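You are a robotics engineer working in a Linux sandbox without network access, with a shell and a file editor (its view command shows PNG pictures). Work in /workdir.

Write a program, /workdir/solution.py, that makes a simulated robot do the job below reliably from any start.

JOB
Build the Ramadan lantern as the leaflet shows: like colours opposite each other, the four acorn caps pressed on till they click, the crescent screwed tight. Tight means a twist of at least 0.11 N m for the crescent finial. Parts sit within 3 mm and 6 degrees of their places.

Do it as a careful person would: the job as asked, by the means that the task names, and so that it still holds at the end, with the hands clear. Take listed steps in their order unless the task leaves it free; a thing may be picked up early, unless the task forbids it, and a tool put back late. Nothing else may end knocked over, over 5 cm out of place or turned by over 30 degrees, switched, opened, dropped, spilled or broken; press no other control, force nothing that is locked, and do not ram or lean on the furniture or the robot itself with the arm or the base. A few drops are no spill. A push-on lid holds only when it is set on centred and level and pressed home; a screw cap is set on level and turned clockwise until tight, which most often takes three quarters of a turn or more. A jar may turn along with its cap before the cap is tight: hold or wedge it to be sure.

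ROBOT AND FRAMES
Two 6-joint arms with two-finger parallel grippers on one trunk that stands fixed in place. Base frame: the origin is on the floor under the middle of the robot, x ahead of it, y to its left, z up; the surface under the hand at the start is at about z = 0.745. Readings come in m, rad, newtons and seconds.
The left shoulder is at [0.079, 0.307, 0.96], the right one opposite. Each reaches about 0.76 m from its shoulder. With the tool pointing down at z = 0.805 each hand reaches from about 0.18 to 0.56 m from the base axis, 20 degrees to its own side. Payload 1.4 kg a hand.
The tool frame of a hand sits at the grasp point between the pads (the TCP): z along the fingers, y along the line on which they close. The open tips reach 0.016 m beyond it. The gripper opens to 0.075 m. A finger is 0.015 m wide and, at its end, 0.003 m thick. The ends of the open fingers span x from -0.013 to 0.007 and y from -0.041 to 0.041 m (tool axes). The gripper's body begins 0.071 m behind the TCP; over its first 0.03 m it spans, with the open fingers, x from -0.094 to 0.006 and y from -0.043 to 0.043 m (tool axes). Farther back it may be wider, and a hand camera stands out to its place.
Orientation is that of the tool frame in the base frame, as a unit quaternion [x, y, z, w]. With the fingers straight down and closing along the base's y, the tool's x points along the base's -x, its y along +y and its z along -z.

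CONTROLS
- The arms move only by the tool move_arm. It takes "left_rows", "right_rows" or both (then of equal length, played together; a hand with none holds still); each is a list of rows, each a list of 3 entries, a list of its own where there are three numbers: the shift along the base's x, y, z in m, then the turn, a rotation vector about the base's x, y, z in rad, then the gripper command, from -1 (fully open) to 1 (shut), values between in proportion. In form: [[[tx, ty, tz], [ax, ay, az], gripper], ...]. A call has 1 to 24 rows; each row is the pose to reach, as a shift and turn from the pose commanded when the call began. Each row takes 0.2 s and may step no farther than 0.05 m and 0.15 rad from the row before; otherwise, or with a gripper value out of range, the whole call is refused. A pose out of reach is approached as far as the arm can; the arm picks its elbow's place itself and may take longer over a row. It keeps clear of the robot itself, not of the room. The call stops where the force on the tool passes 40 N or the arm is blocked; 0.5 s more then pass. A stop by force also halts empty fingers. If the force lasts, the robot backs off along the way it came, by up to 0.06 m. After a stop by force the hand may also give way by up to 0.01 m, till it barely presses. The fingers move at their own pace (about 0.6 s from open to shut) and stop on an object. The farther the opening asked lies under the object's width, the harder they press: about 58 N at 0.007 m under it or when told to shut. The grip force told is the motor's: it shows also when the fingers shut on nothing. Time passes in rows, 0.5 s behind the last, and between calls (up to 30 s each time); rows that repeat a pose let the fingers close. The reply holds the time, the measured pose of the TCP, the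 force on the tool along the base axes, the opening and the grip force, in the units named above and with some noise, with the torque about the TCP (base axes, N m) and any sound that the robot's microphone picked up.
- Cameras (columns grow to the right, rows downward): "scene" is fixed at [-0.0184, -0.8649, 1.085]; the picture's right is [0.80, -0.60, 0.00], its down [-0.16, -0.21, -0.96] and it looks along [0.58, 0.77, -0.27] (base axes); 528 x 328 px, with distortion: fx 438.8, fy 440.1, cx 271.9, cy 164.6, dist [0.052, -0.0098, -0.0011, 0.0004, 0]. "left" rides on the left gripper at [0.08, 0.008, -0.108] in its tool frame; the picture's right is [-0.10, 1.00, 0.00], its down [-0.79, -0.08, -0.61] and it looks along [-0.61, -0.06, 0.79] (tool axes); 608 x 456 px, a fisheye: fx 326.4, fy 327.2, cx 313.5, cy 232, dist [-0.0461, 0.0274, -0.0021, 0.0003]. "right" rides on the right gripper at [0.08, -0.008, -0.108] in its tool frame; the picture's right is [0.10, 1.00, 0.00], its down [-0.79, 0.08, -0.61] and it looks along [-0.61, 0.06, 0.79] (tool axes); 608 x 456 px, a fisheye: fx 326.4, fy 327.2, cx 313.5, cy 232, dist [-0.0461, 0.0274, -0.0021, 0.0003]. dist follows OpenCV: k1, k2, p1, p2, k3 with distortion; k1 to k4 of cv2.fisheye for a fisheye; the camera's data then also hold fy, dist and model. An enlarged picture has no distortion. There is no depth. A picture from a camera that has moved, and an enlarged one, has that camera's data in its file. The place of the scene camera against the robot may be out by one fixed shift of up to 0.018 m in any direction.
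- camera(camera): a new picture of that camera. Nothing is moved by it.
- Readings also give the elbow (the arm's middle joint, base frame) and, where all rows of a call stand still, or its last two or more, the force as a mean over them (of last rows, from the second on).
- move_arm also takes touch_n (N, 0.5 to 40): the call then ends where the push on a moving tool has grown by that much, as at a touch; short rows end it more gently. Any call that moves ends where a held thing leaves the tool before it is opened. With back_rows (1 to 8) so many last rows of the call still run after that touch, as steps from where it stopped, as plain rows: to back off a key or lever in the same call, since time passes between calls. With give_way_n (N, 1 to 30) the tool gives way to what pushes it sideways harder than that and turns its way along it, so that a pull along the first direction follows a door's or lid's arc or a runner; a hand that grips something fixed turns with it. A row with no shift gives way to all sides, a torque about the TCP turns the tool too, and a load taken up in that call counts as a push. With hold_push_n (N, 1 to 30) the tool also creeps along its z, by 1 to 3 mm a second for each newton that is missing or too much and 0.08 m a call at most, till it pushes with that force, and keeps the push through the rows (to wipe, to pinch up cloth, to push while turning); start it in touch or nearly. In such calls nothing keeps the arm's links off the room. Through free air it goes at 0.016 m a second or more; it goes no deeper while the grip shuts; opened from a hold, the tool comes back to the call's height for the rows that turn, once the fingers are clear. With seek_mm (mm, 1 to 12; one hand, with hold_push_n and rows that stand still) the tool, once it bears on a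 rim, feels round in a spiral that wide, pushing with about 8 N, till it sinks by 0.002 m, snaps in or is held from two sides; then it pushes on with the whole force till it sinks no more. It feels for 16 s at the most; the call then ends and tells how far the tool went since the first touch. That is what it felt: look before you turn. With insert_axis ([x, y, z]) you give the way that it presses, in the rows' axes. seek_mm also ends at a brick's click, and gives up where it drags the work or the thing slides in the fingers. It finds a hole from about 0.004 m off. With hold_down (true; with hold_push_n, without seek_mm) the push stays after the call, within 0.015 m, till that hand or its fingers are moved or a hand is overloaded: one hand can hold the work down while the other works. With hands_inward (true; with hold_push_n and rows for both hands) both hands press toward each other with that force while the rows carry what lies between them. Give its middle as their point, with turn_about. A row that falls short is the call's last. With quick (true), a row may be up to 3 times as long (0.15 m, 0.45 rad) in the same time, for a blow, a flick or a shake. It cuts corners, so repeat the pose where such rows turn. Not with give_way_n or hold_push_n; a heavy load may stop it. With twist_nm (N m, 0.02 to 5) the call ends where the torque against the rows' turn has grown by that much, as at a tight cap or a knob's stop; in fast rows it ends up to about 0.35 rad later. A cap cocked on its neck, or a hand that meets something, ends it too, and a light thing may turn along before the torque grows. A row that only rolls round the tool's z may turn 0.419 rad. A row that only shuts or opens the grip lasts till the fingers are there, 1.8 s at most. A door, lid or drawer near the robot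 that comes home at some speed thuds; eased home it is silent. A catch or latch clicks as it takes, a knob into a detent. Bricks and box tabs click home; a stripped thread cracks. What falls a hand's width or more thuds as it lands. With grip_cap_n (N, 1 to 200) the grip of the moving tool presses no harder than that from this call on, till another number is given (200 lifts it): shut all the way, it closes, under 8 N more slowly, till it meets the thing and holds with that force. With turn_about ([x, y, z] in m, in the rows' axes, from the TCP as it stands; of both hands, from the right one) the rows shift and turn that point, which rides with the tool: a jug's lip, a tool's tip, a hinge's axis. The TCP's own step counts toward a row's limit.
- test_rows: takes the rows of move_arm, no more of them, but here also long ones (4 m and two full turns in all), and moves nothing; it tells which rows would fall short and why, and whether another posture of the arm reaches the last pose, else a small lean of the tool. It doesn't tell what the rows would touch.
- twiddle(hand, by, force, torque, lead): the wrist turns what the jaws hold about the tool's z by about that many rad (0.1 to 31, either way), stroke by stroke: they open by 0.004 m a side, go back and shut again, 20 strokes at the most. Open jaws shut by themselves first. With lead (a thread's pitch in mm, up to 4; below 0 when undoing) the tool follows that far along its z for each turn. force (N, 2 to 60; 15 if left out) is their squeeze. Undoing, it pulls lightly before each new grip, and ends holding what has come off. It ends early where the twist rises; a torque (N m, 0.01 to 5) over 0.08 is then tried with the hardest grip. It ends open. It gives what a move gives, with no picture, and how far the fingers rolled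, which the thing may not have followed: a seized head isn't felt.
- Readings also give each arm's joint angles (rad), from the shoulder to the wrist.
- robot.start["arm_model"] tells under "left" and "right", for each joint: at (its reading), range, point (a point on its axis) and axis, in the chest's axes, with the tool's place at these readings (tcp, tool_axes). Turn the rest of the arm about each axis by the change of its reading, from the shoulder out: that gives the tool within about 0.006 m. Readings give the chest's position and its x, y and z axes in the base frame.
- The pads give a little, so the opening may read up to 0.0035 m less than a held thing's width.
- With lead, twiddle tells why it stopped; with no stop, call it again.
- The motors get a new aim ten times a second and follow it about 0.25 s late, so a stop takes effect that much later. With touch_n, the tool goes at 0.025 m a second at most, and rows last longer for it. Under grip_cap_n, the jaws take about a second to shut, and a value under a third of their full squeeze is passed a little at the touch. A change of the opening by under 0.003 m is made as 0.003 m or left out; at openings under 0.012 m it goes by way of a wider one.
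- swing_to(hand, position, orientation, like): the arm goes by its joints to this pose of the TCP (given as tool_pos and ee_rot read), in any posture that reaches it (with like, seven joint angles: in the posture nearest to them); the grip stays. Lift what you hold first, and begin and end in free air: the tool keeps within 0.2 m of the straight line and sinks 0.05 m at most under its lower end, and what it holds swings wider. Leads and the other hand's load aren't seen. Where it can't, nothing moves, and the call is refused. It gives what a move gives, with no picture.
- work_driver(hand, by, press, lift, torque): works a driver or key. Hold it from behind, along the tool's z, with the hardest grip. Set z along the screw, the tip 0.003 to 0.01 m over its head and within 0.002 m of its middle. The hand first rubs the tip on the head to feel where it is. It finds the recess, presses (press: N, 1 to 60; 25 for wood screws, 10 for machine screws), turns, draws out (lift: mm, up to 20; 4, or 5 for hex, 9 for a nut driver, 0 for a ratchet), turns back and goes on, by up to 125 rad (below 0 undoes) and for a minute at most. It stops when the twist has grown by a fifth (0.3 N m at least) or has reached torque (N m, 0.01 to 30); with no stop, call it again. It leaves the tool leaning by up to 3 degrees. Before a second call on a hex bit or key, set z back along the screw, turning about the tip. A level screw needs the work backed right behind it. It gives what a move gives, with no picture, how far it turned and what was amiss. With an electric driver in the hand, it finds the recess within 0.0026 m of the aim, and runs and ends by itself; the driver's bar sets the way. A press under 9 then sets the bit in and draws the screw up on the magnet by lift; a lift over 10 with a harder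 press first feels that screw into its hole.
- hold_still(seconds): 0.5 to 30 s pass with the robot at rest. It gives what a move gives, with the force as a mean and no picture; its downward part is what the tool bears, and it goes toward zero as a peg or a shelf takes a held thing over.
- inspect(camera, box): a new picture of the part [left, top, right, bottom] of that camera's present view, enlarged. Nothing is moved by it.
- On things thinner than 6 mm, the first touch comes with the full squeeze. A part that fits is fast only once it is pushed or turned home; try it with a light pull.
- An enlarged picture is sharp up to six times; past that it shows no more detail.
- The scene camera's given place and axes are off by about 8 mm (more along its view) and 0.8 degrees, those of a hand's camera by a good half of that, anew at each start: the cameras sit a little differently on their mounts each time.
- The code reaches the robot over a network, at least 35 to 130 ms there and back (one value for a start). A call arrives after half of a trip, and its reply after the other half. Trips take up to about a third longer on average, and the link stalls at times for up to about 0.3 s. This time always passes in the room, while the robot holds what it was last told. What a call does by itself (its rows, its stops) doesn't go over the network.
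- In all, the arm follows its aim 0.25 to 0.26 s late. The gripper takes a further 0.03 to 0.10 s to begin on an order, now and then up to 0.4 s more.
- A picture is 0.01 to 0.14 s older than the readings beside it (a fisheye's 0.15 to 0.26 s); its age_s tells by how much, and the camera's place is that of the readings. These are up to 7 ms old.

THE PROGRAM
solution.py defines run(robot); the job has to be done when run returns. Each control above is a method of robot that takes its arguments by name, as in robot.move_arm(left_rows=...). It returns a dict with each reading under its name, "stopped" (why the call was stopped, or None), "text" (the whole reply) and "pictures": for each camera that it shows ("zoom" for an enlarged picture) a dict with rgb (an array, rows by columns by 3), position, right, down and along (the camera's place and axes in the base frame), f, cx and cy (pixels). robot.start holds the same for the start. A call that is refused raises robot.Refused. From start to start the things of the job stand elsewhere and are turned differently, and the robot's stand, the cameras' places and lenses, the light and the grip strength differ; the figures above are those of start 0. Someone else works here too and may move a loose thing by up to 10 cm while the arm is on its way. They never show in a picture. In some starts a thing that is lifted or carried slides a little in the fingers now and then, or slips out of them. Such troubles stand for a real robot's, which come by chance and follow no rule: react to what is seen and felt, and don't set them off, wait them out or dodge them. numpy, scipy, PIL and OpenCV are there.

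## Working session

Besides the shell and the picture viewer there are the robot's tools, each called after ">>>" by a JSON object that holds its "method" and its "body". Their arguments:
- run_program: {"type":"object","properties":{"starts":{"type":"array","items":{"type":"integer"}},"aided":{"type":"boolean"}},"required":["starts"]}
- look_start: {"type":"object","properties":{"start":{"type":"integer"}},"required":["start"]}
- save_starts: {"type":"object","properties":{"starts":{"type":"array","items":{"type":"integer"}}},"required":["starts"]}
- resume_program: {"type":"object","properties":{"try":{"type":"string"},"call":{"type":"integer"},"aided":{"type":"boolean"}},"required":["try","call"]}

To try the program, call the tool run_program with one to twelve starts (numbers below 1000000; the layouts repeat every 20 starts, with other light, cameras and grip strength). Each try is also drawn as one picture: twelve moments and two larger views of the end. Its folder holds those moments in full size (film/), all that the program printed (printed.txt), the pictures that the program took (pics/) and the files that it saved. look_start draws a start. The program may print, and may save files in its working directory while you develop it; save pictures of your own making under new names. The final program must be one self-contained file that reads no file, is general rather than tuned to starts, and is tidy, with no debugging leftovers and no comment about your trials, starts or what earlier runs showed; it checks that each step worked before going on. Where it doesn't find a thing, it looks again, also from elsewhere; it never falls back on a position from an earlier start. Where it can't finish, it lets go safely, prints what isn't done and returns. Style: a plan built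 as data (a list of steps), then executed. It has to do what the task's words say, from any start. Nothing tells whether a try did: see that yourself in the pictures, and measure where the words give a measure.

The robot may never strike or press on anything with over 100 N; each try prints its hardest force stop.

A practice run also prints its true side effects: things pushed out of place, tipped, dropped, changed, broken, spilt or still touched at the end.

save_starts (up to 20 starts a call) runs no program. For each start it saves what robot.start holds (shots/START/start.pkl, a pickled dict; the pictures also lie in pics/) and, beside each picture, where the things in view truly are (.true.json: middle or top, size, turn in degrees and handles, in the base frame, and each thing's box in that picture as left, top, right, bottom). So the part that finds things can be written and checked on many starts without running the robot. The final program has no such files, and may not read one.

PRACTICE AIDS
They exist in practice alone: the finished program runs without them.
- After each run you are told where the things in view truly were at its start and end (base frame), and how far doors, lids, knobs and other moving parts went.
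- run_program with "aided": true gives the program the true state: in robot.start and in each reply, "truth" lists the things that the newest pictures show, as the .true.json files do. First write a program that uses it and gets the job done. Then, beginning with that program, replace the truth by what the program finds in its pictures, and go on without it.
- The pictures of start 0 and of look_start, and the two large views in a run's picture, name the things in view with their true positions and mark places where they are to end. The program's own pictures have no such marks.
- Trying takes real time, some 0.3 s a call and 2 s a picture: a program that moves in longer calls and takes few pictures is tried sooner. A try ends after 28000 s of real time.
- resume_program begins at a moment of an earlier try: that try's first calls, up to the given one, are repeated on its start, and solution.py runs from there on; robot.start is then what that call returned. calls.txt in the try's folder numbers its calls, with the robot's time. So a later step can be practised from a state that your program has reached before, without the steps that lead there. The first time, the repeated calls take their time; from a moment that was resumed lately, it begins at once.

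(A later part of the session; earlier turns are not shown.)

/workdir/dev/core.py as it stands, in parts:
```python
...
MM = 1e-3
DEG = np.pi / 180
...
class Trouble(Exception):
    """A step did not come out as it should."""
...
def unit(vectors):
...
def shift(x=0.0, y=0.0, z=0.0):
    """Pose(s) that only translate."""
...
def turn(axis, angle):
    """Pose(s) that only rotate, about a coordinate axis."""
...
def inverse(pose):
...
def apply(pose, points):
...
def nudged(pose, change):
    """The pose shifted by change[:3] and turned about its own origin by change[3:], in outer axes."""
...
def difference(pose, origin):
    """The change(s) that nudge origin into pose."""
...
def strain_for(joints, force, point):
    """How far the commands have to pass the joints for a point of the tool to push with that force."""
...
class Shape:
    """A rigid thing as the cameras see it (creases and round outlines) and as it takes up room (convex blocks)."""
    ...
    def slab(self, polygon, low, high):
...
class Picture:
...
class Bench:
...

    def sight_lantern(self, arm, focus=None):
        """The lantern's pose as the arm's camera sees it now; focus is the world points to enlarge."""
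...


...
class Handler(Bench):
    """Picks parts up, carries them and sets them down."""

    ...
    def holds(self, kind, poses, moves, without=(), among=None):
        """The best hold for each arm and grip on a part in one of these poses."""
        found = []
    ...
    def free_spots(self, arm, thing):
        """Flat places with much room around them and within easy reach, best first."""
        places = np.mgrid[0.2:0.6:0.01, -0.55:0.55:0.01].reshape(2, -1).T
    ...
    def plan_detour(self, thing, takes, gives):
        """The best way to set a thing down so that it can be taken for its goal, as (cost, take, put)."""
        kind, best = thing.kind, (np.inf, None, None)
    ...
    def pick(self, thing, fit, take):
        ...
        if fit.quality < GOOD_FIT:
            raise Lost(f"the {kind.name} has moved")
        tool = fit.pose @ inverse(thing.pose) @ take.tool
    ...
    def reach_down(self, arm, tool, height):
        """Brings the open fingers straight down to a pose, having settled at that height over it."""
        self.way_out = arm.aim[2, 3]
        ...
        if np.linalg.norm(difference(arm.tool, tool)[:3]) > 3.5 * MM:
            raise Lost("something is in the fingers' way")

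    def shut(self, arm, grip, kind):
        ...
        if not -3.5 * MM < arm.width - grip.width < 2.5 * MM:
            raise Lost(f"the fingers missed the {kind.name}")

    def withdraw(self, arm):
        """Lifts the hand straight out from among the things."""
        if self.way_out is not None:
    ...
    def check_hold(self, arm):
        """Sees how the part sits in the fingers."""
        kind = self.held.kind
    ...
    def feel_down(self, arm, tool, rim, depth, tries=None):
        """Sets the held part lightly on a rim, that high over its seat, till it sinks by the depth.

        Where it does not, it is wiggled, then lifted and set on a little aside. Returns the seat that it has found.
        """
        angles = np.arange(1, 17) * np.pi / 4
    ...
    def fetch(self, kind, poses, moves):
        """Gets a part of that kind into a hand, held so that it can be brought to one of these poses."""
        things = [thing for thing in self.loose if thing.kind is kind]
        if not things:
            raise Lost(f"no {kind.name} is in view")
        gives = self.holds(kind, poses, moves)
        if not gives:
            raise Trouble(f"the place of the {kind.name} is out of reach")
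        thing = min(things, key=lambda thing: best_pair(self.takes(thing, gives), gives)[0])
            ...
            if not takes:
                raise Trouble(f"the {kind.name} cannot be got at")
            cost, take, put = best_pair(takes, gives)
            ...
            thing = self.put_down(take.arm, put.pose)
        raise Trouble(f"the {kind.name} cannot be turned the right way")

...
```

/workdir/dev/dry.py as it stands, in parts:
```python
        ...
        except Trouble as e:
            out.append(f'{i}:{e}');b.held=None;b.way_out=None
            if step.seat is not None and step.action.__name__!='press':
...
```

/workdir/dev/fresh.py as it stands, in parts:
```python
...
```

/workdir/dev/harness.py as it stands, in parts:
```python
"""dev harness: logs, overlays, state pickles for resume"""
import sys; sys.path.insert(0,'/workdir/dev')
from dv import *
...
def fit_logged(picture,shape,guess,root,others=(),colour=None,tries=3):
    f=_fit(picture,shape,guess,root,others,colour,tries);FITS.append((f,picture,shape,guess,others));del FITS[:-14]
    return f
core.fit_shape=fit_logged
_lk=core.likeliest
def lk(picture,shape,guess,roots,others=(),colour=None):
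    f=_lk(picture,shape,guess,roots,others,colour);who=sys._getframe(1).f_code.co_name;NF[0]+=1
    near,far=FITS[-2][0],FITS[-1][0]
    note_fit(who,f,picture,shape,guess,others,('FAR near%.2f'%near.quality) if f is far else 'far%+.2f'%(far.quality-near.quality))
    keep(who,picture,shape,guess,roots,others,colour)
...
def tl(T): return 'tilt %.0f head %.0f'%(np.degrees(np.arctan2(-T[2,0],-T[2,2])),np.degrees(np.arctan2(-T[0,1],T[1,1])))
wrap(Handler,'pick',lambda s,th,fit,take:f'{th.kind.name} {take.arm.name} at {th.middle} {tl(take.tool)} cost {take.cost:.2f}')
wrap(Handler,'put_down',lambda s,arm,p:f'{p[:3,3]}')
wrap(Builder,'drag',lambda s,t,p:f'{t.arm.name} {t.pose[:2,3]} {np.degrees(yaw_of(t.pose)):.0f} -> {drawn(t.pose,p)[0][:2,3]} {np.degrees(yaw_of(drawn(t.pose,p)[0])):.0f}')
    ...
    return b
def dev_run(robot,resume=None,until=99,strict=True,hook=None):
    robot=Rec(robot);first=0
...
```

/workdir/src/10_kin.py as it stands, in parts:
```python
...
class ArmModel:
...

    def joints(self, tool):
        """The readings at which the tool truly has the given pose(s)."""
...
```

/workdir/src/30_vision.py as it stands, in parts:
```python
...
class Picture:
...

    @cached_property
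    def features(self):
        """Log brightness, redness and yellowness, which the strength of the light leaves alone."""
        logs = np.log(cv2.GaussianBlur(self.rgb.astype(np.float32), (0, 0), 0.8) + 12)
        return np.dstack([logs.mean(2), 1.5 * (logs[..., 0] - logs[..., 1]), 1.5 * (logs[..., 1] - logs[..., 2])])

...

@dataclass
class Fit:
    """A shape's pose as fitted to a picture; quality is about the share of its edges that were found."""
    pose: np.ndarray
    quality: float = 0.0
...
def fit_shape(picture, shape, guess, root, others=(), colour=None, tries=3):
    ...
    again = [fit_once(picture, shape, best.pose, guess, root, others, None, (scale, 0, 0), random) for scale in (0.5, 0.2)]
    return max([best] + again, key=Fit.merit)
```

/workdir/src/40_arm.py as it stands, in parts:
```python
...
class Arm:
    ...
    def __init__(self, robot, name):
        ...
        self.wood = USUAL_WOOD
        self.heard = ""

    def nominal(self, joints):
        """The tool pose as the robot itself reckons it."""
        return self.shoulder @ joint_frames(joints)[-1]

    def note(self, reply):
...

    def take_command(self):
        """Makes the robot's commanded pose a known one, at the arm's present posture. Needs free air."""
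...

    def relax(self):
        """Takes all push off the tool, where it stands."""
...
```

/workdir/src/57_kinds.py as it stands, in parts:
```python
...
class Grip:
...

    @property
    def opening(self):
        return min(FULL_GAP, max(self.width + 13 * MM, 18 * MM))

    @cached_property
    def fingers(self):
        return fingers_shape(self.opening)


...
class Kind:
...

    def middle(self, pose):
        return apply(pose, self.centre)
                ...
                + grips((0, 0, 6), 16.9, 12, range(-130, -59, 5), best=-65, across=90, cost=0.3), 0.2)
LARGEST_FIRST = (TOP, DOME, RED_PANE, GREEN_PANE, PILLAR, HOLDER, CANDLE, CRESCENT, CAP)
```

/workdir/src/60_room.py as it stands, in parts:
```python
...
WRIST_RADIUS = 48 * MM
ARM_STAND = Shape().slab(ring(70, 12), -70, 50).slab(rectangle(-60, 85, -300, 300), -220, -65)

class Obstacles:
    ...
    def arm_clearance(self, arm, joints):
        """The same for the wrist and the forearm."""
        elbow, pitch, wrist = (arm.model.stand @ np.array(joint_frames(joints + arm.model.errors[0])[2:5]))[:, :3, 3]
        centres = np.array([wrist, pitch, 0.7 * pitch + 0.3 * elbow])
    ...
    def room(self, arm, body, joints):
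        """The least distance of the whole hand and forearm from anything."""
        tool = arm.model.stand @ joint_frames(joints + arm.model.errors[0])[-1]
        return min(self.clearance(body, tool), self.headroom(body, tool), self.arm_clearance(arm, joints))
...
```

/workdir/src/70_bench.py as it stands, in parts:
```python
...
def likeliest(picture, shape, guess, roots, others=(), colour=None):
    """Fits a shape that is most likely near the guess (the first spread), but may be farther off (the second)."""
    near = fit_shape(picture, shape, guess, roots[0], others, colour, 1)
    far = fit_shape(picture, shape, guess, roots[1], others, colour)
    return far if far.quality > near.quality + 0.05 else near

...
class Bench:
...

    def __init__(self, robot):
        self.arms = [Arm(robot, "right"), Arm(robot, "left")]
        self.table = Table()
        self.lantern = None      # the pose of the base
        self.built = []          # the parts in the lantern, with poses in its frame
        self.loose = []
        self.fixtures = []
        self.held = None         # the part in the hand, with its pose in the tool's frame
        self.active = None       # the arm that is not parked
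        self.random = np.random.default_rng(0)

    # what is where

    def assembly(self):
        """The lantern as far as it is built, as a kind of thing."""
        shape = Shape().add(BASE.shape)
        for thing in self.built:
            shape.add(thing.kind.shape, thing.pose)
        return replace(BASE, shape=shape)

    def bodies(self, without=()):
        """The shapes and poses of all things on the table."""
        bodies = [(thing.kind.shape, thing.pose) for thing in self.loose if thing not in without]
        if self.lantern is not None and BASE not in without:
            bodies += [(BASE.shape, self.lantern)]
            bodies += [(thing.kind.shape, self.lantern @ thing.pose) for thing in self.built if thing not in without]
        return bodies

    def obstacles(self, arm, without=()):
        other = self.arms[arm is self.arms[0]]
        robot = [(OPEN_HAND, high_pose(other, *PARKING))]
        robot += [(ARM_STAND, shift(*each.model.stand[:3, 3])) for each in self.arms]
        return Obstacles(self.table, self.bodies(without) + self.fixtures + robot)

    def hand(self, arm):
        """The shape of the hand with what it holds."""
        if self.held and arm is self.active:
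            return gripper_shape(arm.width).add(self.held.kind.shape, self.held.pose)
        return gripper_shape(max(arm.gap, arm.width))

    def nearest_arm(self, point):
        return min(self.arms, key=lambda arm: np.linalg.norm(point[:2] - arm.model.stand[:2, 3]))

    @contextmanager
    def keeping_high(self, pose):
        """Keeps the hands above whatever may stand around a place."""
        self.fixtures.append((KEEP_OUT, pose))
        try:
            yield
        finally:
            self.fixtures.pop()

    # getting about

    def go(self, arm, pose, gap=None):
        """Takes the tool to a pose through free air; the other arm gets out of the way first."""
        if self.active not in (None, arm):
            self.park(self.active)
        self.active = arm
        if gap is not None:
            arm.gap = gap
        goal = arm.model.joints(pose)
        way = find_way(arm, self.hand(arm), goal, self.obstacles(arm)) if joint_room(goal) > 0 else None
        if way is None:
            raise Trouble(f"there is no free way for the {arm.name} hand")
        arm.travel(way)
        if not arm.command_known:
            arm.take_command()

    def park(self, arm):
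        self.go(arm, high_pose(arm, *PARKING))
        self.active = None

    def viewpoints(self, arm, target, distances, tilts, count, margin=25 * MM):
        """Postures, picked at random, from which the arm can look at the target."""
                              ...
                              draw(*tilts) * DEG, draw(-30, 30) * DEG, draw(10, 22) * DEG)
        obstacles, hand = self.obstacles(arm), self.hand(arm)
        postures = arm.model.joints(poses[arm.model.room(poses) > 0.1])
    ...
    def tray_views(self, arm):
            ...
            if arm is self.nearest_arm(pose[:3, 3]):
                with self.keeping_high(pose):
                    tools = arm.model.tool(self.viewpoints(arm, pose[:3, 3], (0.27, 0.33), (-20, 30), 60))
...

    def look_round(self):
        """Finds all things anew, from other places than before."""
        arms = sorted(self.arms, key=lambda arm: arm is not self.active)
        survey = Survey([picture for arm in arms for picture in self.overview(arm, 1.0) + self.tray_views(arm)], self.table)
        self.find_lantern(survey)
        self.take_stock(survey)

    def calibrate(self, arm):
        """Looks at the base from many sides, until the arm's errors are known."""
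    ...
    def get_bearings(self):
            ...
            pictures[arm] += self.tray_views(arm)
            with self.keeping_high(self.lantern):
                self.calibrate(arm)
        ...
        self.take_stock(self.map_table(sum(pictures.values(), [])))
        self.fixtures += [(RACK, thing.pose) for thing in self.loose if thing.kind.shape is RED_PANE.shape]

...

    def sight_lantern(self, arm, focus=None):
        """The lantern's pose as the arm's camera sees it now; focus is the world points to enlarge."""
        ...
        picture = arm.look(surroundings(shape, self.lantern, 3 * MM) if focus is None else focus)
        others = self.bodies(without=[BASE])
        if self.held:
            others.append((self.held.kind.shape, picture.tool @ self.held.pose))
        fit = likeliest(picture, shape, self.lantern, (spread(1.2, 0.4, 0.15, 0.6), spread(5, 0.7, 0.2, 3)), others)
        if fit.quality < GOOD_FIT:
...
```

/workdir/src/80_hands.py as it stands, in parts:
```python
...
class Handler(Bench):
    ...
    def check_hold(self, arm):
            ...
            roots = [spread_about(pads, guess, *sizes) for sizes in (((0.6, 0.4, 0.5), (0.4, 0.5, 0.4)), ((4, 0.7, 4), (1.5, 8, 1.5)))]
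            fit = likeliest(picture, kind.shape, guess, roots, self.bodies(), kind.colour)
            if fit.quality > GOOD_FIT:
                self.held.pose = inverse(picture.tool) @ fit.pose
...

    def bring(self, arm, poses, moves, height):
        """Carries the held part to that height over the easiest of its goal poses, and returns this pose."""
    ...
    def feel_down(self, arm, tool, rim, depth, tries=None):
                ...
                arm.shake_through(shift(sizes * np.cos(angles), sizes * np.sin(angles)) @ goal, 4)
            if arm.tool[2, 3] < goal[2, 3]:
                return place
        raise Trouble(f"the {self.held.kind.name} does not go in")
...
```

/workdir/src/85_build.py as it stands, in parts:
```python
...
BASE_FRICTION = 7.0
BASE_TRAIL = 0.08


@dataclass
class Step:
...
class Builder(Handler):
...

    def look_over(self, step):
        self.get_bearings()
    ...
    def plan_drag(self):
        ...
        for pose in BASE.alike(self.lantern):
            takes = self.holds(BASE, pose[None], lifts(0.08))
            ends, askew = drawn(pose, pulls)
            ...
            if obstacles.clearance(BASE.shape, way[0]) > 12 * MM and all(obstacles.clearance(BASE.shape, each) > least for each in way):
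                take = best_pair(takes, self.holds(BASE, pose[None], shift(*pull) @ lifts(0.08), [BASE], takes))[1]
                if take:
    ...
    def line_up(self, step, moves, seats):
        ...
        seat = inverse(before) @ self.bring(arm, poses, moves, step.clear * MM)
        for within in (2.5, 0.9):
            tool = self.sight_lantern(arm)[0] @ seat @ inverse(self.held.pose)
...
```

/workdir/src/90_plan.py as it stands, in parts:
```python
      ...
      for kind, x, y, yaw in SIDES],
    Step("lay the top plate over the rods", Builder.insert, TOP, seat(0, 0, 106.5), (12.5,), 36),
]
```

```bash
cd /workdir && export OMP_NUM_THREADS=1 OPENBLAS_NUM_THREADS=1 && cat > /tmp/a6.py <<'E'
import sys; sys.path.insert(0,'/workdir/dev')
from harness import *
import harness
def tinted(p,shape,pose,others,colour):
    px=p.edges(shape,pose,others)[1].astype(int)
    return ndimage.maximum_filter(p.materials==colour,7)[px[:,1],px[:,0]].mean() if len(px) else 0
R={}
for f in sorted(glob.glob('/workdir/runs/022*/fits/*.pkl')):
    run=f.split('/')[-3];n=int(f[-7:-4]);who,p,*rest=load_fit(run,n)
    if who=='examine': continue
    shape,guess,roots,others,col=rest
    if who=='sight_lantern': col=BRASS
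    ft=harness._lk(p,shape,guess,roots,others,rest[-1]);R.setdefault((who,name_of(shape)),[]).append((n,round(ft.quality,2),round(tinted(p,shape,ft.pose,others,col),2)))
for k,v in sorted(R.items()): print(k,' '.join('%d:%.2f/%.2f'%e for e in v))
E
python3 /tmp/a6.py
```

```text
('check_hold', 'candle') 14:0.55/0.27 15:0.61/0.60 17:0.61/0.52
('check_hold', 'holder') 5:0.79/0.97 6:0.83/0.95 8:0.77/0.94 5:0.79/0.93 6:0.67/0.90 8:0.67/0.91
('check_hold', 'pane') 59:0.76/1.00 60:0.75/1.00 62:0.80/1.00 68:0.73/0.98 69:0.76/1.00 71:0.79/0.95 77:0.76/0.89 78:0.82/0.89 80:0.75/0.87
('check_hold', 'pillar') 23:0.82/1.00 24:0.84/1.00 26:0.84/1.00 32:0.78/1.00 33:0.72/1.00 35:0.74/1.00 41:0.80/1.00 42:0.86/1.00 44:0.84/1.00 50:0.80/1.00 51:0.84/1.00 53:0.82/1.00
('check_seat', 'candle') 20:0.83/1.00
('check_seat', 'holder') 11:0.71/1.00 11:0.70/1.00
('check_seat', 'pane') 65:0.65/0.00 74:0.73/1.00
('check_seat', 'pillar') 29:0.84/1.00 38:0.81/1.00 47:0.81/1.00 56:0.82/1.00
('pick', 'candle') 13:0.68/0.70
('pick', 'holder') 4:0.86/0.89 4:0.87/0.88
('pick', 'pane') 58:0.73/0.97 67:0.75/0.96 76:0.66/0.94
('pick', 'pillar') 22:0.72/1.00 31:0.77/0.98 40:0.74/1.00 49:0.72/1.00
('sight_lantern', 'base') 1:0.72/0.82 7:0.76/0.86 9:0.70/0.83 10:0.75/0.78 1:0.79/0.83 7:0.71/0.85 9:0.75/0.83 10:0.69/0.78 1:0.81/0.85
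('sight_lantern', 'lantern') 16:0.68/0.87 18:0.71/0.79 19:0.66/0.80 25:0.61/0.75 27:0.61/0.77 28:0.61/0.77 34:0.65/0.88 36:0.67/0.88 37:0.68/0.87 43:0.65/0.83 45:0.60/0.89 46:0.63/0.84 52:0.64/0.91 54:0.64/0.92 55:0.64/0.91 61:0.66/0.95 63:0.64/0.93 64:0.67/0.98 70:0.65/0.96 72:0.65/0.95 73:0.66/0.95 79:0.65/0.90 81:0.66/0.88
```

```bash
cd /workdir && export OMP_NUM_THREADS=1 OPENBLAS_NUM_THREADS=1 && PYTHONPATH=dev python3 - <<'E'
from ed import *
f='src/30_vision.py'
sub(f,'''

@dataclass
class Fit:''','''
    def tinted(self, shape, pose, others, colour):
        """The share of the shape's visible edges that have the colour beside them."""
        columns, rows = self.edges(shape, pose, others)[1].astype(int).T
        return ndimage.maximum_filter(self.materials == colour, 7)[rows, columns].sum() / max(1, len(rows))


@dataclass
class Fit:''')
sub(f,'''    return max([best] + again, key=Fit.merit)''','''    best = max([best] + again, key=Fit.merit)
    if colour is not None:
        best.quality *= min(1, picture.tinted(shape, best.pose, others, colour) / 0.2)
    return best''')
f='src/60_room.py'
sub(f,'''ARM_STAND =''','''FOREARM = Shape().slab(rectangle(-110, 50, -50, 50), -50, 330)
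ARM_STAND =''')
f='src/70_bench.py'
sub(f,'''    def obstacles(self, arm, without=()):
        other = self.arms[arm is self.arms[0]]
        robot = [(OPEN_HAND, high_pose(other, *PARKING))]
''','''    def other(self, arm):
        return self.arms[arm is self.arms[0]]

    def obstacles(self, arm, without=()):
        robot = [(OPEN_HAND, high_pose(self.other(arm), *PARKING))]
''')
span(f,'''    @contextmanager
    def keeping_high''','''    def park(''','''    @contextmanager
    def avoiding(self, *bodies):
        """Keeps the hands clear of some more bodies for a while."""
        self.fixtures += bodies
        try:
            yield
        finally:
            del self.fixtures[-len(bodies):]

    # getting about

    def move(self, arm, pose):
        """Takes the tool to a pose through free air."""
        goal = arm.model.joints(pose)
        way = find_way(arm, self.hand(arm), goal, self.obstacles(arm)) if joint_room(goal) > 0 else None
        if way is None:
            raise Trouble(f"there is no free way for the {arm.name} hand")
        arm.travel(way)
        if not arm.command_known:
            arm.take_command()

    def go(self, arm, pose, gap=None):
        """The same, once the other arm has got out of the way."""
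        if self.active not in (None, arm):
            self.park(self.active)
        self.active = arm
        if gap is not None:
            arm.gap = gap
        self.move(arm, pose)

''')
sub(f,'with self.keeping_high(pose):','with self.avoiding((KEEP_OUT, pose)):')
sub(f,'with self.keeping_high(self.lantern):','with self.avoiding((KEEP_OUT, self.lantern)):')
sub(f,'''            others.append((self.held.kind.shape, picture.tool @ self.held.pose))''','''            others.append((self.held.kind.shape, self.active.tool @ self.held.pose))''')
f='src/57_kinds.py'
sub(f,'''    def middle(self, pose):''','''    @cached_property
    def flat(self):
        return np.ptp(self.shape.corners, axis=0).min() < 4 * MM

    def middle(self, pose):''')
f='src/70_bench.py'
sub(f,'if thing.kind.shape is RED_PANE.shape]','if thing.kind.flat]')
f='src/80_hands.py'
sub(f,'''            fit = likeliest(picture, kind.shape, guess, roots, self.bodies(), kind.colour)
''','''            fit = likeliest(picture, kind.shape, guess, roots[:1 if kind.flat else 2], self.bodies(), kind.colour)
''')
sub(f,'''    def bring(self''','''    def watch_hold(self, arm):
        """Has the other arm see how a flat part hangs over the lantern, since the hand's own camera sees it edge on."""
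        kind, watcher = self.held.kind, self.other(arm)
        lantern, hand = self.sight_lantern(arm)[0], (fingers_shape(arm.width).add(PALM), arm.tool)
        pose = arm.tool @ self.held.pose
        target = (kind.middle(pose) + apply(lantern, 0.1 * UP)) / 2
        with self.avoiding((self.hand(arm), arm.tool), (FOREARM, arm.model.frames(arm.joints)[2])):
            postures = self.viewpoints(watcher, target, (0.28, 0.38), (5, 55), 25)
            if not len(postures):
                raise Trouble(f"there is no place to look at the {kind.name} from")
            tools = watcher.model.tool(postures)
            facing = np.abs(unit((tools @ watcher.model.mount)[:, :3, 3] - target) @ pose[:3, 1])
            try:
                self.move(watcher, tools[np.argmax(facing.clip(max=0.7) - 0.1 * np.abs(postures - watcher.joints).max(1))])
                seen, picture = self.sight_lantern(watcher, np.vstack([surroundings(kind.shape, pose, 10 * MM),
                                                                       apply(lantern, BASE.shape.corners)]), [hand])
            finally:
                self.move(watcher, high_pose(watcher, *PARKING))
        change = seen @ inverse(lantern)
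        root = spread_about(change @ arm.tool, change @ pose, (4, 0.8, 4), (0.6, 8, 0.6))
        fit = fit_shape(picture, kind.shape, change @ pose, root, self.bodies() + [hand], kind.colour)
        if fit.quality < GOOD_FIT:
            raise Lost(f"the {kind.name} is not in the fingers as it should be")
        self.held.pose = inverse(change @ arm.tool) @ fit.pose

    def bring(self''')
sub(f,'''            if arm.tool[2, 3] < goal[2, 3]:
                return place''','''            if arm.tool[2, 3] < goal[2, 3] and np.linalg.norm(difference(arm.tool, goal)[:2]) < 5.5 * MM:
                return place''')
f='src/70_bench.py'
sub(f,'''    """Fits a shape that is most likely near the guess (the first spread), but may be farther off (the second)."""
    near = fit_shape(picture, shape, guess, roots[0], others, colour, 1)
    far = fit_shape(picture, shape, guess, roots[1], others, colour)
    return far if far.quality > near.quality + 0.05 else near''','''    """Fits a shape that is most likely near the guess (the first spread), but may be farther off (a second one)."""
    fits = [fit_shape(picture, shape, guess, root, others, colour, tries) for root, tries in zip(roots, (1, 3))]
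    return fits[-1] if fits[-1].quality > fits[0].quality + 0.05 else fits[0]''')
sub(f,'''    def sight_lantern(self, arm, focus=None):''','''    def sight_lantern(self, arm, focus=None, in_front=()):''')
sub(f,'''        others = self.bodies(without=[BASE])
''','''        others = self.bodies(without=[BASE]) + list(in_front)
''')
f='src/10_kin.py'
sub(f,'''    def joints(self, tool):''','''    def frames(self, joints):
        """Roughly where the frames behind the joints and that of the tool are."""
        return self.stand @ np.array(joint_frames(joints + self.errors[0]))

    def joints(self, tool):''')
f='src/60_room.py'
sub(f,'''(arm.model.stand @ np.array(joint_frames(joints + arm.model.errors[0])[2:5]))[:, :3, 3]''','''arm.model.frames(joints)[2:5, :3, 3]''')
sub(f,'''tool = arm.model.stand @ joint_frames(joints + arm.model.errors[0])[-1]''','''tool = arm.model.frames(joints)[-1]''')
f='src/85_build.py'
sub(f,'''        for within in (2.5, 0.9):''','''        if step.kind.flat:
            self.watch_hold(arm)
        for within in (2.5, 0.9):''')
f='dev/harness.py'
sub(f,'''    f=_fit(picture,shape,guess,root,others,colour,tries);FITS.append((f,picture,shape,guess,others));del FITS[:-14]
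''','''    f=_fit(picture,shape,guess,root,others,colour,tries);FITS.append((f,picture,shape,guess,others));del FITS[:-14]
    if sys._getframe(1).f_code.co_name=='watch_hold':
        NF[0]+=1;note_fit('watch',f,picture,shape,guess,others,'own %s'%mmdeg(difference(inverse(guess)@f.pose,np.eye(4))));keep('watch',picture,shape,guess,root,others,colour)
''')
sub(f,'near,far=FITS[-2][0],FITS[-1][0]','near,far=FITS[-len(roots)][0],FITS[-1][0]')
sub(f,"if f is far else","if f is not near else")
E
cat dev/ed.py; python3 dev/fresh.py 13; python3 dev/dry.py 022_start14 022_start5
```

```text
def sub(f,a,b,n=1):
    f='/workdir/'+f;s=open(f).read(); assert a in s,(f,a); open(f,'w').write(s.replace(a,b,n))
def span(f,a,b,new):
    f='/workdir/'+f;s=open(f).read(); i=s.index(a); j=s.index(b,i) if b else len(s); open(f,'w').write(s[:i]+new+s[j:])
022_start14 [0.353 0.03 ] cpu 10 sim 511 []
022_start5 [ 0.355 -0.018] cpu 9 sim 496 []
```

```bash
cd /workdir && export OMP_NUM_THREADS=1 OPENBLAS_NUM_THREADS=1 && PYTHONPATH=dev python3 - <<'E'
from ed import *
f='src/40_arm.py'
sub(f,'''        self.heard = ""

''','''        self.heard = ""
        self.held = None         # the part in the hand, with its pose in the tool's frame
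        self.grip = None         # how it was taken
        self.way_out = None      # while the hand is down among things: the height at which it is free again

''')
sub(f,'''    def take_command(self):''','''    @property
    def shape(self):
        """The hand with what it holds."""
        if self.held:
            return gripper_shape(self.width).add(self.held.kind.shape, self.held.pose)
        return gripper_shape(max(self.gap, self.width))

    def take_command(self):''')
sub(f,'''    def relax(self):''','''    def twist(self, poses, torque):
        """Turns through the poses, a row each. Returns whether the torque against the turn has grown by that much."""
        postures = self.model.joints(poses)
        self.goal = postures[-1]
        stop = self.play(postures + strain_for(postures, self.push, np.zeros(3)) - self.lag, twist_nm=torque)
        if stop and "twist" not in stop and "torque" not in stop:
            raise Trouble(f"the {self.name} arm was stopped: {stop}")
        return bool(stop)

    def relax(self):''')
f='src/57_kinds.py'
sub(f,'''    @cached_property
    def fingers(self):''','''    def closed_on(self, width):
        """Whether fingers that have shut to this width have the part between them."""
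        return max(self.width - 3.5 * MM, 1 * MM) < width < self.width + 2.5 * MM

    @cached_property
    def fingers(self):''')
sub(f,'''LARGEST_FIRST =''','''PRESSING_GRIPS = grips((0, 0, 9), 14.9, 12, range(-10, 21, 10))
TURNING_GRIPS = grips((0, 0, 22.5), 5, 14, range(-20, 21, 10))
LARGEST_FIRST =''')
f='src/70_bench.py'
sub(f,'''        self.held = None         # the part in the hand, with its pose in the tool's frame
''','')
span(f,'''    def hand(self, arm):''','''    def nearest_arm''','')
sub(f,'find_way(arm, self.hand(arm), goal','find_way(arm, arm.shape, goal')
sub(f,'obstacles, hand = self.obstacles(arm), self.hand(arm)','obstacles, hand = self.obstacles(arm), arm.shape')
sub(f,'''        if self.held:
            others.append((self.held.kind.shape, self.active.tool @ self.held.pose))
''','''        others += [(each.held.kind.shape, each.tool @ each.held.pose) for each in self.arms if each.held]
''')
sub(f,'''    def look_round(self):
        """Finds all things anew, from other places than before."""
        arms = sorted(self.arms, key=lambda arm: arm is not self.active)
        survey = Survey([picture for arm in arms for picture in self.overview(arm, 1.0) + self.tray_views(arm)], self.table)
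        self.find_lantern(survey)
        self.take_stock(survey)
''','''    def look_round(self):
        """Finds all things anew, from other places than before; with a part in one hand, only the lantern."""
        arms = sorted((arm for arm in self.arms if not arm.held), key=lambda arm: arm is not self.active)
        survey = Survey([picture for arm in arms for picture in self.overview(arm, 1.0) + self.tray_views(arm)], self.table)
        self.find_lantern(survey)
        if len(arms) == 2:
            self.take_stock(survey)
''')
E
cat > src/80_hands.py <<'E'
# ---------------------------------------------------------------------------- handling parts

PICK_HEIGHT = 44 * MM
HOVER = 4 * MM
LIGHT_PUSH = -1.2 * UP
FEELERS = ((0, 0), (2, 0), (-2, 0), (0, 1.7), (0, -1.7), (4, 0), (-4, 0))


class Handler(Bench):
    """Picks parts up, carries them and sets them down."""

    # choosing holds

    def holds(self, grips, poses, moves, without=(), among=None):
        """The best hold for each arm and grip on a part in one of these poses."""
        found = []
        for arm in self.arms:
            obstacles = self.obstacles(arm, without)
            found += [best_hold(arm, grip, poses, moves, obstacles) for grip in grips
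                      if among is None or any(hold.arm is arm and hold.grip is grip for hold in among)]
        return [hold for hold in found if hold]

    def takes(self, thing, among=None):
        return self.holds(thing.kind.grips, thing.kind.alike(thing.pose), lifts(PICK_HEIGHT), among=among)

    def free_spots(self, arm, thing):
        """Flat places with much room around them and within easy reach, best first."""
        places = np.mgrid[0.2:0.6:0.01, -0.55:0.55:0.01].reshape(2, -1).T
        radius = np.ptp(thing.kind.shape.corners, axis=0).max() / 2
        places = places[self.table.holds(places, radius + 0.04)]
        places = np.c_[places, self.table.floor(places)]
        flat = np.vstack([apply(pose, shape.skin) for shape, pose in self.fixtures])
        tall = np.vstack([apply(pose, shape.skin) for shape, pose in self.bodies(without=[thing])])
        edge, room = (cKDTree(points[:, :2]).query(places[:, :2])[0] - radius for points in (flat, tall))
        reach = np.linalg.norm(places[:, :2] - arm.model.stand[:2, 3], axis=1)
        merit = np.minimum(room, 0.09) + 0.3 * np.minimum(edge, 0.05) - 0.4 * np.abs(reach - 0.33)
        spots = []
        for index in sorted(np.flatnonzero((edge > 0.012) & (room > 0.02)), key=lambda index: -merit[index]):
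            if len(spots) < 3 and all(np.linalg.norm(places[index] - spot) > 0.06 for spot in spots):
                spots.append(places[index])
        return spots

    def plan_detour(self, thing, takes, gives):
        """The best way to set a thing down so that it can be taken for its goal, as (cost, take, put)."""
        kind, best = thing.kind, (np.inf, None, None)
        for spot in self.free_spots(min(takes, key=lambda hold: hold.cost).arm, thing):
            for rest in kind.rests:
                span = max(kind.period, 0.01) if rest[2, 2] > 0.99 else 2 * np.pi
                for yaw in np.arange(0, span, 30 * DEG):
                    there = kind.grips, kind.alike(shift(*spot) @ turn(Z, yaw) @ rest), lifts(PICK_HEIGHT), [thing]
                    onward = best_pair(self.holds(*there, gives), gives)[0]
                    if onward < best[0]:
                        cost, take, put = best_pair(takes, self.holds(*there, takes))
                        best = min(best, (cost + onward, take, put), key=lambda plan: plan[0])
            if best[1]:
                break
        return best

    # the hand's work

    def grasp(self, thing, doubt, take):
        """Shuts the fingers on a thing, whose pose has that covariance, after a second look from just above it.

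        Returns the pose that the tool was to have.
        """
        arm, kind = take.arm, thing.kind
        self.go(arm, shift(z=PICK_HEIGHT) @ take.tool, take.grip.opening)
        picture = arm.look(surroundings(kind.shape, thing.pose, 6 * MM))
        roots = np.linalg.cholesky(doubt + ARM_DRIFT), spread_about(shift(*thing.middle), thing.pose, (4, 4, 2), (3, 3, 6))
        fit = likeliest(picture, kind.shape, thing.pose, roots, self.bodies(without=[thing]), kind.colour)
        if fit.quality < GOOD_FIT:
            raise Lost(f"the {kind.name} has moved")
        tool = fit.pose @ inverse(thing.pose) @ take.tool
        thing.pose = fit.pose
        self.reach_down(arm, tool, 16 * MM)
        self.shut(arm, take.grip, kind)
        return tool

    def pick(self, thing, fit, take):
        """Takes up a thing that has just been examined."""
        arm, kind = take.arm, thing.kind
        tool = self.grasp(thing, 2 * fit.covariance, take)
        missed = difference(inverse(arm.tool) @ tool, np.eye(4))
        self.loose.remove(thing)
        arm.held = Thing(kind, nudged(np.eye(4), missed * [1, 0, 1, 0, 1, 0]) @ inverse(take.grip.pose))
        arm.weight, arm.weight_at = kind.weight, arm.held.middle
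        self.withdraw(arm)
        self.check_hold(arm)

    def reach_down(self, arm, tool, height):
        """Brings the open fingers straight down to a pose, having settled at that height over it."""
        arm.way_out = arm.aim[2, 3]
        arm.settle(shift(z=height) @ tool, 1.8 * MM)
        for _ in range(3):
            arm.glide(tool, 4 * MM)
            if np.linalg.norm(difference(arm.tool, tool)[:3]) < 1.8 * MM:
                break
        if np.linalg.norm(difference(arm.tool, tool)[:3]) > 3.5 * MM:
            raise Lost("something is in the fingers' way")

    def shut(self, arm, grip, kind):
        arm.grip = grip
        arm.set_gap(0, 2)
        if not grip.closed_on(arm.width):
            raise Lost(f"the fingers missed the {kind.name}")

    def withdraw(self, arm):
        """Lifts the hand straight out from among the things."""
        if arm.way_out is not None:
            arm.glide(shift(z=arm.way_out - arm.aim[2, 3]) @ arm.aim, 7 * MM, 1)
        arm.way_out = None

    def check_hold(self, arm):
        """Sees how the part sits in the fingers."""
        kind = arm.held.kind
        if arm.grip.closed_on(arm.width):
            picture = arm.look(surroundings(kind.shape, arm.tool @ arm.held.pose, 8 * MM))
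            guess, pads = picture.tool @ arm.held.pose, picture.tool @ shift(z=arm.grip.pad)
            roots = [spread_about(pads, guess, *sizes) for sizes in (((0.6, 0.4, 0.5), (0.4, 0.5, 0.4)), ((4, 0.7, 4), (1.5, 8, 1.5)))]
            fit = likeliest(picture, kind.shape, guess, roots[:1 if kind.flat else 2], self.bodies(), kind.colour)
            if fit.quality > GOOD_FIT:
                arm.held.pose = inverse(picture.tool) @ fit.pose
                return
        raise Lost(f"the {kind.name} is not in the fingers as it should be")

    def watch_hold(self, arm):
        """Has the other arm see how a flat part hangs over the lantern, since the hand's own camera sees it edge on."""
        kind, watcher = arm.held.kind, self.other(arm)
        lantern, hand = self.sight_lantern(arm)[0], (gripper_shape(arm.width), arm.tool)
        pose = arm.tool @ arm.held.pose
        target = (kind.middle(pose) + apply(lantern, 0.1 * UP)) / 2
        with self.avoiding((arm.shape, arm.tool), (FOREARM, arm.model.frames(arm.joints)[2])):
            postures = self.viewpoints(watcher, target, (0.28, 0.38), (5, 55), 25)
            if not len(postures):
                raise Trouble(f"there is no place to look at the {kind.name} from")
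            tools = watcher.model.tool(postures)
            facing = np.abs(unit((tools @ watcher.model.mount)[:, :3, 3] - target) @ pose[:3, 1])
            both = np.vstack([surroundings(kind.shape, pose, 10 * MM), apply(lantern, BASE.shape.corners)])
            try:
                self.move(watcher, tools[np.argmax(facing.clip(max=0.7) - 0.1 * np.abs(postures - watcher.joints).max(1))])
                seen, picture = self.sight_lantern(watcher, both, [hand])
            finally:
                self.move(watcher, high_pose(watcher, *PARKING))
        change = seen @ inverse(lantern)
        root = spread_about(change @ arm.tool, change @ pose, (4, 0.8, 4), (0.6, 8, 0.6))
        fit = fit_shape(picture, kind.shape, change @ pose, root, self.bodies() + [hand], kind.colour)
        if fit.quality < GOOD_FIT:
            raise Lost(f"the {kind.name} is not in the fingers as it should be")
        arm.held.pose = inverse(change @ arm.tool) @ fit.pose

    def carry(self, arm, poses, moves, height):
        """Carries the held part to that height over the easiest of these poses, and returns this pose."""
        grip = replace(arm.grip, pose=inverse(arm.held.pose))
        hold = best_hold(arm, grip, poses, moves, self.obstacles(arm), 3 * MM)
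        if hold is None:
            raise Trouble(f"the {arm.held.kind.name} cannot be set down as it is held")
        self.go(arm, shift(z=height) @ hold.tool)
        arm.way_out = arm.aim[2, 3]
        return hold.pose

    def feel_down(self, arm, tool, rim, depth, tries=None):
        """Sets the held part lightly on a rim, that high over its seat, till it sinks by the depth.

        Where it does not, it is wiggled, then lifted and set on a little aside. Returns the seat that it has found.
        """
        angles = np.arange(1, 17) * np.pi / 4
        sizes = 4 * MM * np.minimum(1, np.minimum(np.arange(1, 17), np.arange(16)[::-1]) / 4)
        across = unit(tool[:2, 1])
        for number, (ahead, aside) in enumerate(FEELERS[:tries]):
            place = shift(*(ahead * across[::-1] * [1, -1] + aside * across) * MM) @ tool
            if number:
                arm.glide(shift(z=rim + HOVER) @ place, 2 * MM, 6)
            goal = shift(z=rim - depth) @ place
            arm.glide(goal, 2 * MM, 5, LIGHT_PUSH)
            if arm.tool[2, 3] > goal[2, 3]:
                arm.shake_through(shift(sizes * np.cos(angles), sizes * np.sin(angles)) @ goal, 4)
            if arm.tool[2, 3] < goal[2, 3] and np.linalg.norm(difference(arm.tool, goal)[:2]) < 5.5 * MM:
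                return place
        raise Trouble(f"the {arm.held.kind.name} does not go in")

    def release(self, arm):
        """Lets the held part go where it is and lifts the hand off. Returns the part as a loose thing."""
        thing = Thing(arm.held.kind, arm.tool @ arm.held.pose)
        width = 2 * np.abs(apply(arm.held.pose, thing.kind.shape.corners)[:, 1]).max()
        arm.weight = 0.0
        arm.glide(arm.tool, rest=3)
        arm.set_gap(max(width + 10 * MM, arm.grip.opening) if width < 0.05 else arm.grip.opening)
        arm.held = None
        self.loose.append(thing)
        self.withdraw(arm)
        return thing

    def put_down(self, arm, poses):
        """Sets the held part on the table in one of these poses, and returns it as a loose thing."""
        tool = self.carry(arm, poses, lifts(PICK_HEIGHT), PICK_HEIGHT) @ inverse(arm.held.pose)
        arm.settle(shift(z=10 * MM) @ tool)
        arm.glide(shift(z=-2 * MM) @ tool, 2 * MM, 5, LIGHT_PUSH)
        return self.release(arm)

    def set_aside(self, arm):
        """Puts the held part down wherever there is room."""
        kind = arm.held.kind
        yaws = turn(Z, np.arange(0, 360, 30) * DEG)
        return self.put_down(arm, np.concatenate([kind.alike(shift(*spot) @ yaw @ rest) for spot in self.free_spots(arm, arm.held)
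                                                  for yaw in yaws for rest in kind.rests] or [np.zeros((0, 4, 4))]))

    def fetch(self, kind, poses, moves):
        """Gets a part of that kind into a hand, held so that it can be brought to one of these poses."""
        things = [thing for thing in self.loose if thing.kind is kind]
        if not things:
            raise Lost(f"no {kind.name} is in view")
        gives = self.holds(kind.grips, poses, moves)
        if not gives:
            raise Trouble(f"the place of the {kind.name} is out of reach")
        thing = min(things, key=lambda thing: best_pair(self.takes(thing, gives), gives)[0])
        for _ in range(3):
            fit = self.examine(self.nearest_arm(thing.middle), kind, thing.pose, self.bodies(without=[thing]))
            thing.pose = fit.pose
            takes = self.takes(thing)
            if not takes:
                raise Trouble(f"the {kind.name} cannot be got at")
            cost, take, put = best_pair(takes, gives)
            detour = self.plan_detour(thing, takes, gives) if cost > 4 else (np.inf,)
            if cost < detour[0] + 0.5:
                return self.pick(thing, fit, take)
            if detour[0] == np.inf:
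                break
            _, take, put = detour
            self.pick(thing, fit, take)
            thing = self.put_down(take.arm, kind.alike(put.pose))
        raise Trouble(f"the {kind.name} cannot be turned the right way")
E
PYTHONPATH=dev python3 - <<'E'
from ed import *
f='src/85_build.py'
sub(f,'takes = self.holds(BASE, pose[None], lifts(0.08))','takes = self.holds(BASE.grips, pose[None], lifts(0.08))')
sub(f,'self.holds(BASE, pose[None], shift(*pull)','self.holds(BASE.grips, pose[None], shift(*pull)')
sub(f,'''BASE_TRAIL = 0.08
''','''BASE_TRAIL = 0.08
PRESS_FORCES = (10, 17, 24, 31)
TIGHT = 0.2
''')
sub(f,'''    def look_over(self, step):''','''    def __init__(self, robot):
        super().__init__(robot)
        self.perched = None      # a loose thing that has been let go on the lantern

    @property
    def holder(self):
        return next((arm for arm in self.arms if arm.held), None)

    def carry_out(self, step):
        """Does a step; where something goes wrong, it takes stock and tries again."""
        lost = False
        for attempt in range(ATTEMPTS):
            try:
                if attempt:
                    lost |= self.free_hands()
                    if lost:
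                        self.look_round()
                    if self.holder and attempt >= 3:
                        self.set_aside(self.holder)
                    lost = False
                return step.action(self, step)
            except Trouble as trouble:
                print(f"While trying to {step.text}: {trouble}")
                lost |= isinstance(trouble, Lost)
        raise Trouble(f"{ATTEMPTS} tries have failed")

    def free_hands(self):
        """Gets the hands out from among the things after a mishap. Returns whether a part has been dropped."""
        dropped = False
        for arm in self.arms:
            if arm.held and arm.width < 1 * MM:
                arm.held, arm.weight, dropped = None, 0.0, True
            if arm.way_out is not None:
                arm.relax()
                if not arm.held and not arm.gap:
                    arm.set_gap(max(arm.grip.opening, arm.width + 10 * MM))
                self.withdraw(arm)
            if not arm.command_known:
                arm.take_command()
        return dropped

    def look_over(self, step):''')
span(f,'''    # the parts
''',None,'''    # the parts

    def line_up(self, step):
        """Fetches the part and brings it just over its first entry. Returns the arm, and its tool's pose with the part seated."""
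        poses, moves = self.lantern @ step.kind.alike(step.seat), lifts(step.clear * MM)
        if not self.holder:
            self.fetch(step.kind, poses, moves)
        arm, before = self.holder, self.lantern
        seat = inverse(before) @ self.carry(arm, poses, moves, step.clear * MM)
        self.check_hold(arm)
        if step.kind.flat:
            self.watch_hold(arm)
        for within in (2.5, 0.9):
            tool = self.sight_lantern(arm)[0] @ seat @ inverse(arm.held.pose)
            if arm.aim[2, 3] - tool[2, 3] > (step.entries[0] + 40) * MM:
                arm.settle(shift(z=(step.clear - 12) * MM) @ tool, 2 * MM)
            arm.settle(shift(z=step.entries[0] * MM + HOVER) @ tool, within * MM)
            if within > 1:
                self.check_hold(arm)
        return arm, tool

    def insert(self, step):
        """Puts a part into its seat from above."""
        arm, tool = self.line_up(step)
        for entry in step.entries:
            if arm.aim[2, 3] - tool[2, 3] > (entry + 8) * MM:
                arm.glide(shift(z=(entry + 2) * MM) @ tool, 5 * MM, 2)
            tool = self.feel_down(arm, tool, entry * MM, min(3.5, entry / 2) * MM, None if entry == step.entries[0] else 1)
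        if step.entries[-1] > 6:
            arm.glide(shift(z=2 * MM) @ tool, 5 * MM, 0, LIGHT_PUSH)
            self.feel_down(arm, tool, 4 * MM, 1.5 * MM, 1)
        self.perched = self.release(arm)
        self.check_seat(arm, step)

    def perch(self, step):
        """Stands a part on the pin that it is to be fastened to, unless it stands there."""
        if not self.perched:
            arm, tool = self.line_up(step)
            self.feel_down(arm, tool, step.entries[0] * MM, 2 * MM)
            self.perched = self.release(arm)

    def take_perched(self, grips, moves):
        """Shuts a hand on the perched part so that it can make the moves. Returns the arm, or None if none can."""
        thing = self.perched
        takes = self.holds(grips, thing.kind.alike(thing.pose), np.concatenate([lifts(PICK_HEIGHT), moves]), [thing])
        if not takes:
            return None
        take = min(takes, key=lambda take: take.cost + take.grip.cost)
        self.grasp(thing, spread(1, 1.5, 2, 3) ** 2, take)
        return take.arm

    def let_go(self, arm):
        arm.relax()
        arm.set_gap(arm.grip.opening)
        self.withdraw(arm)

    def press_on(self, step):
        """Stands a cap on its rod, takes it again from above and presses it down till it clicks."""
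        self.perch(step)
        arm = self.take_perched(PRESSING_GRIPS, lifts(0))
        if arm is None:
            raise Trouble(f"the {step.kind.name} is out of reach from above")
        tool, arm.heard = arm.tool, ""
        for force in PRESS_FORCES:
            if "click" not in arm.heard:
                arm.glide(tool, rest=2, push=-force * UP)
        arm.glide(arm.tool, rest=0)
        clicked = "click" in arm.heard
        self.let_go(arm)
        if not clicked:
            raise Trouble(f"the {step.kind.name} does not click")
        self.check_seat(arm, step)

    def screw_on(self, step):
        """Stands the crescent on its stud and turns it clockwise from above, stroke by stroke, till it is tight."""
        self.perch(step)
        raise Trouble("todo")

    def check_seat(self, arm, step):
        """Makes sure that the part which has been let go sits in its seat."""
        thing = self.perched
        lantern, picture = self.sight_lantern(arm)
        seat = min(lantern @ step.kind.alike(step.seat), key=lambda pose: np.abs(pose - thing.pose).sum())
        roots = spread(0.5, 0.5, 0.4, 1), spread(1.5, 4, 2, 3)
        fit = likeliest(picture, step.kind.shape, seat, roots, self.bodies(without=[thing]), step.kind.colour)
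        thing.pose = fit.pose
        off = difference(fit.pose, seat)
        if fit.quality < GOOD_FIT or np.linalg.norm(off[:2]) > 3 * MM or off[2] > 2.5 * MM:
            raise Lost(f"the {step.kind.name} does not sit in its place")
        self.loose.remove(thing)
        self.built.append(Thing(step.kind, step.seat))
        self.perched = None
''')
sub('src/90_plan.py','''(12.5,), 36),
''','''(12.5,), 36),
    *[Step(f"press acorn cap {number} onto its rod", Builder.press_on, CAP, seat(x, y, 109.5), (9.5,), 34)
      for number, (x, y) in enumerate(CORNERS, 1)],
    Step("set the dome into the collar", Builder.insert, DOME, seat(0, 0, 113.5), (9,), 36),
    Step("screw the crescent onto the dome", Builder.screw_on, CRESCENT, seat(0, 0, 178.9), (7.8,), 28),
''')
sub('dev/dry.py',"b.held=None;b.way_out=None","b.perched=None\n            for a in b.arms: a.held=a.way_out=None")
sub('dev/dry.py',"B[0]=b;","B[0]=b;b.perched=None;[a.__dict__.update(held=None,grip=None,way_out=None) for a in b.arms];")
sub('dev/harness.py',"f'{p[:3,3]}'","f'{p[0][:3,3]}'")
sub('dev/harness.py',"def dev_run(","""core.print=lambda *a:(log('SAID',*a),print(*a))
_carry=Handler.carry
def carry(s,arm,*a):
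    r=_carry(s,arm,*a);log(' > carry',tl(arm.aim),'room %.2f'%joint_room(arm.goal));return r
Handler.carry=carry
wrap(Handler,'grasp',lambda s,th,d,take:f'{th.kind.name} {take.arm.name} at {th.middle} {tl(take.tool)} cost {take.cost:.2f}')
def dev_run(""")
sub('dev/harness.py',"wrap(Handler,'pick',lambda s,th,fit,take:f'{th.kind.name} {take.arm.name} at {th.middle} {tl(take.tool)} cost {take.cost:.2f}')\n","")
E
python3 dev/fresh.py 19 loose; python3 dev/dry.py 022_start14 | tail -42; python3 dev/dry.py 022_start5 021_start0 021_start11
```

```text
4 slide pillar 1 over its rod 0.8s 155
 > grasp pillar left at [0.299 0.261 0.797] tilt 10 head 57 cost 0.54
 > carry tilt 10 head -0 room 0.33
5 slide pillar 2 over its rod 0.6s 196
 > grasp pillar left at [0.427 0.261 0.797] tilt 20 head -21 cost 0.54
 > carry tilt 20 head -90 room 0.43
6 slide pillar 3 over its rod 0.6s 238
 > grasp pillar left at [0.491 0.261 0.797] tilt 20 head 34 cost 0.58
 > carry tilt 20 head -0 room 0.23
7 slide pillar 4 over its rod 0.5s 279
 > grasp red pane left at [0.333 0.459 0.794] tilt 20 head 90 cost 0.52
 > carry tilt 20 head -90 room 0.33
8 slide a red pane into the grooves 0.4s 327
 > grasp red pane left at [0.459 0.355 0.794] tilt 10 head 90 cost 0.55
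 > carry tilt 10 head -90 room 0.31
9 slide a red pane into the grooves 0.8s 381
 > grasp green pane left at [0.335 0.355 0.794] tilt 20 head 90 cost 0.54
 > carry tilt 20 head -0 room 0.34
10 slide a green pane into the grooves 0.5s 428
 > grasp green pane left at [0.457 0.463 0.794] tilt 20 head 90 cost 0.57
 > carry tilt 20 head -0 room 0.50
11 slide a green pane into the grooves 0.4s 476
 > grasp top plate right at [ 0.449 -0.113  0.758] tilt 0 head -3 cost 0.89
 > carry tilt -0 head -0 room 0.14
12 lay the top plate over the rods 0.5s 511
13 press acorn cap 1 onto its rod 1.0s 514
 > grasp acorn cap right at [ 0.397 -0.235  0.757] tilt 40 head 39 cost 1.39
 > carry tilt -50 head 150 room 0.10
 > grasp acorn cap left at [0.313 0.07  0.871] tilt 0 head -41 cost 0.54
14 press acorn cap 2 onto its rod 2.3s 572
 > grasp acorn cap right at [ 0.413 -0.309  0.757] tilt -20 head -106 cost 0.57
 > carry tilt 70 head 60 room 0.30
 > grasp acorn cap left at [ 0.312 -0.01   0.871] tilt -0 head -147 cost 0.54
15 press acorn cap 3 onto its rod 1.8s 632
16 press acorn cap 4 onto its rod 1.0s 639
 > grasp dome right at [ 0.461 -0.245  0.787] tilt 30 head -0 cost 0.69
 > carry tilt 30 head 90 room 0.52
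17 set the dome into the collar 0.5s 673
 > grasp crescent right at [ 0.513 -0.311  0.756] tilt -15 head -69 cost 0.89
 > carry tilt 85 head 90 room 0.50
18 screw the crescent onto the dome 0.5s 708
022_start14 [0.353 0.03 ] cpu 17 sim 708 ['13:the acorn cap cannot be got at', '16:the acorn cap cannot be got at', '18:todo']
022_start5 [ 0.355 -0.018] cpu 20 sim 870 ['13:the acorn cap cannot be turned the right way', '15:the acorn cap cannot be turned the right way', '16:the acorn cap cannot be turned the right way', '18:todo']
021_start0 [ 0.357 -0.018] cpu 15 sim 676 ['15:the acorn cap cannot be got at', '16:the acorn cap cannot be got at', '18:todo']
021_start11 [0.36  0.084] cpu 20 sim 905 ['16:the acorn cap cannot be turned the right way', '18:todo']
```

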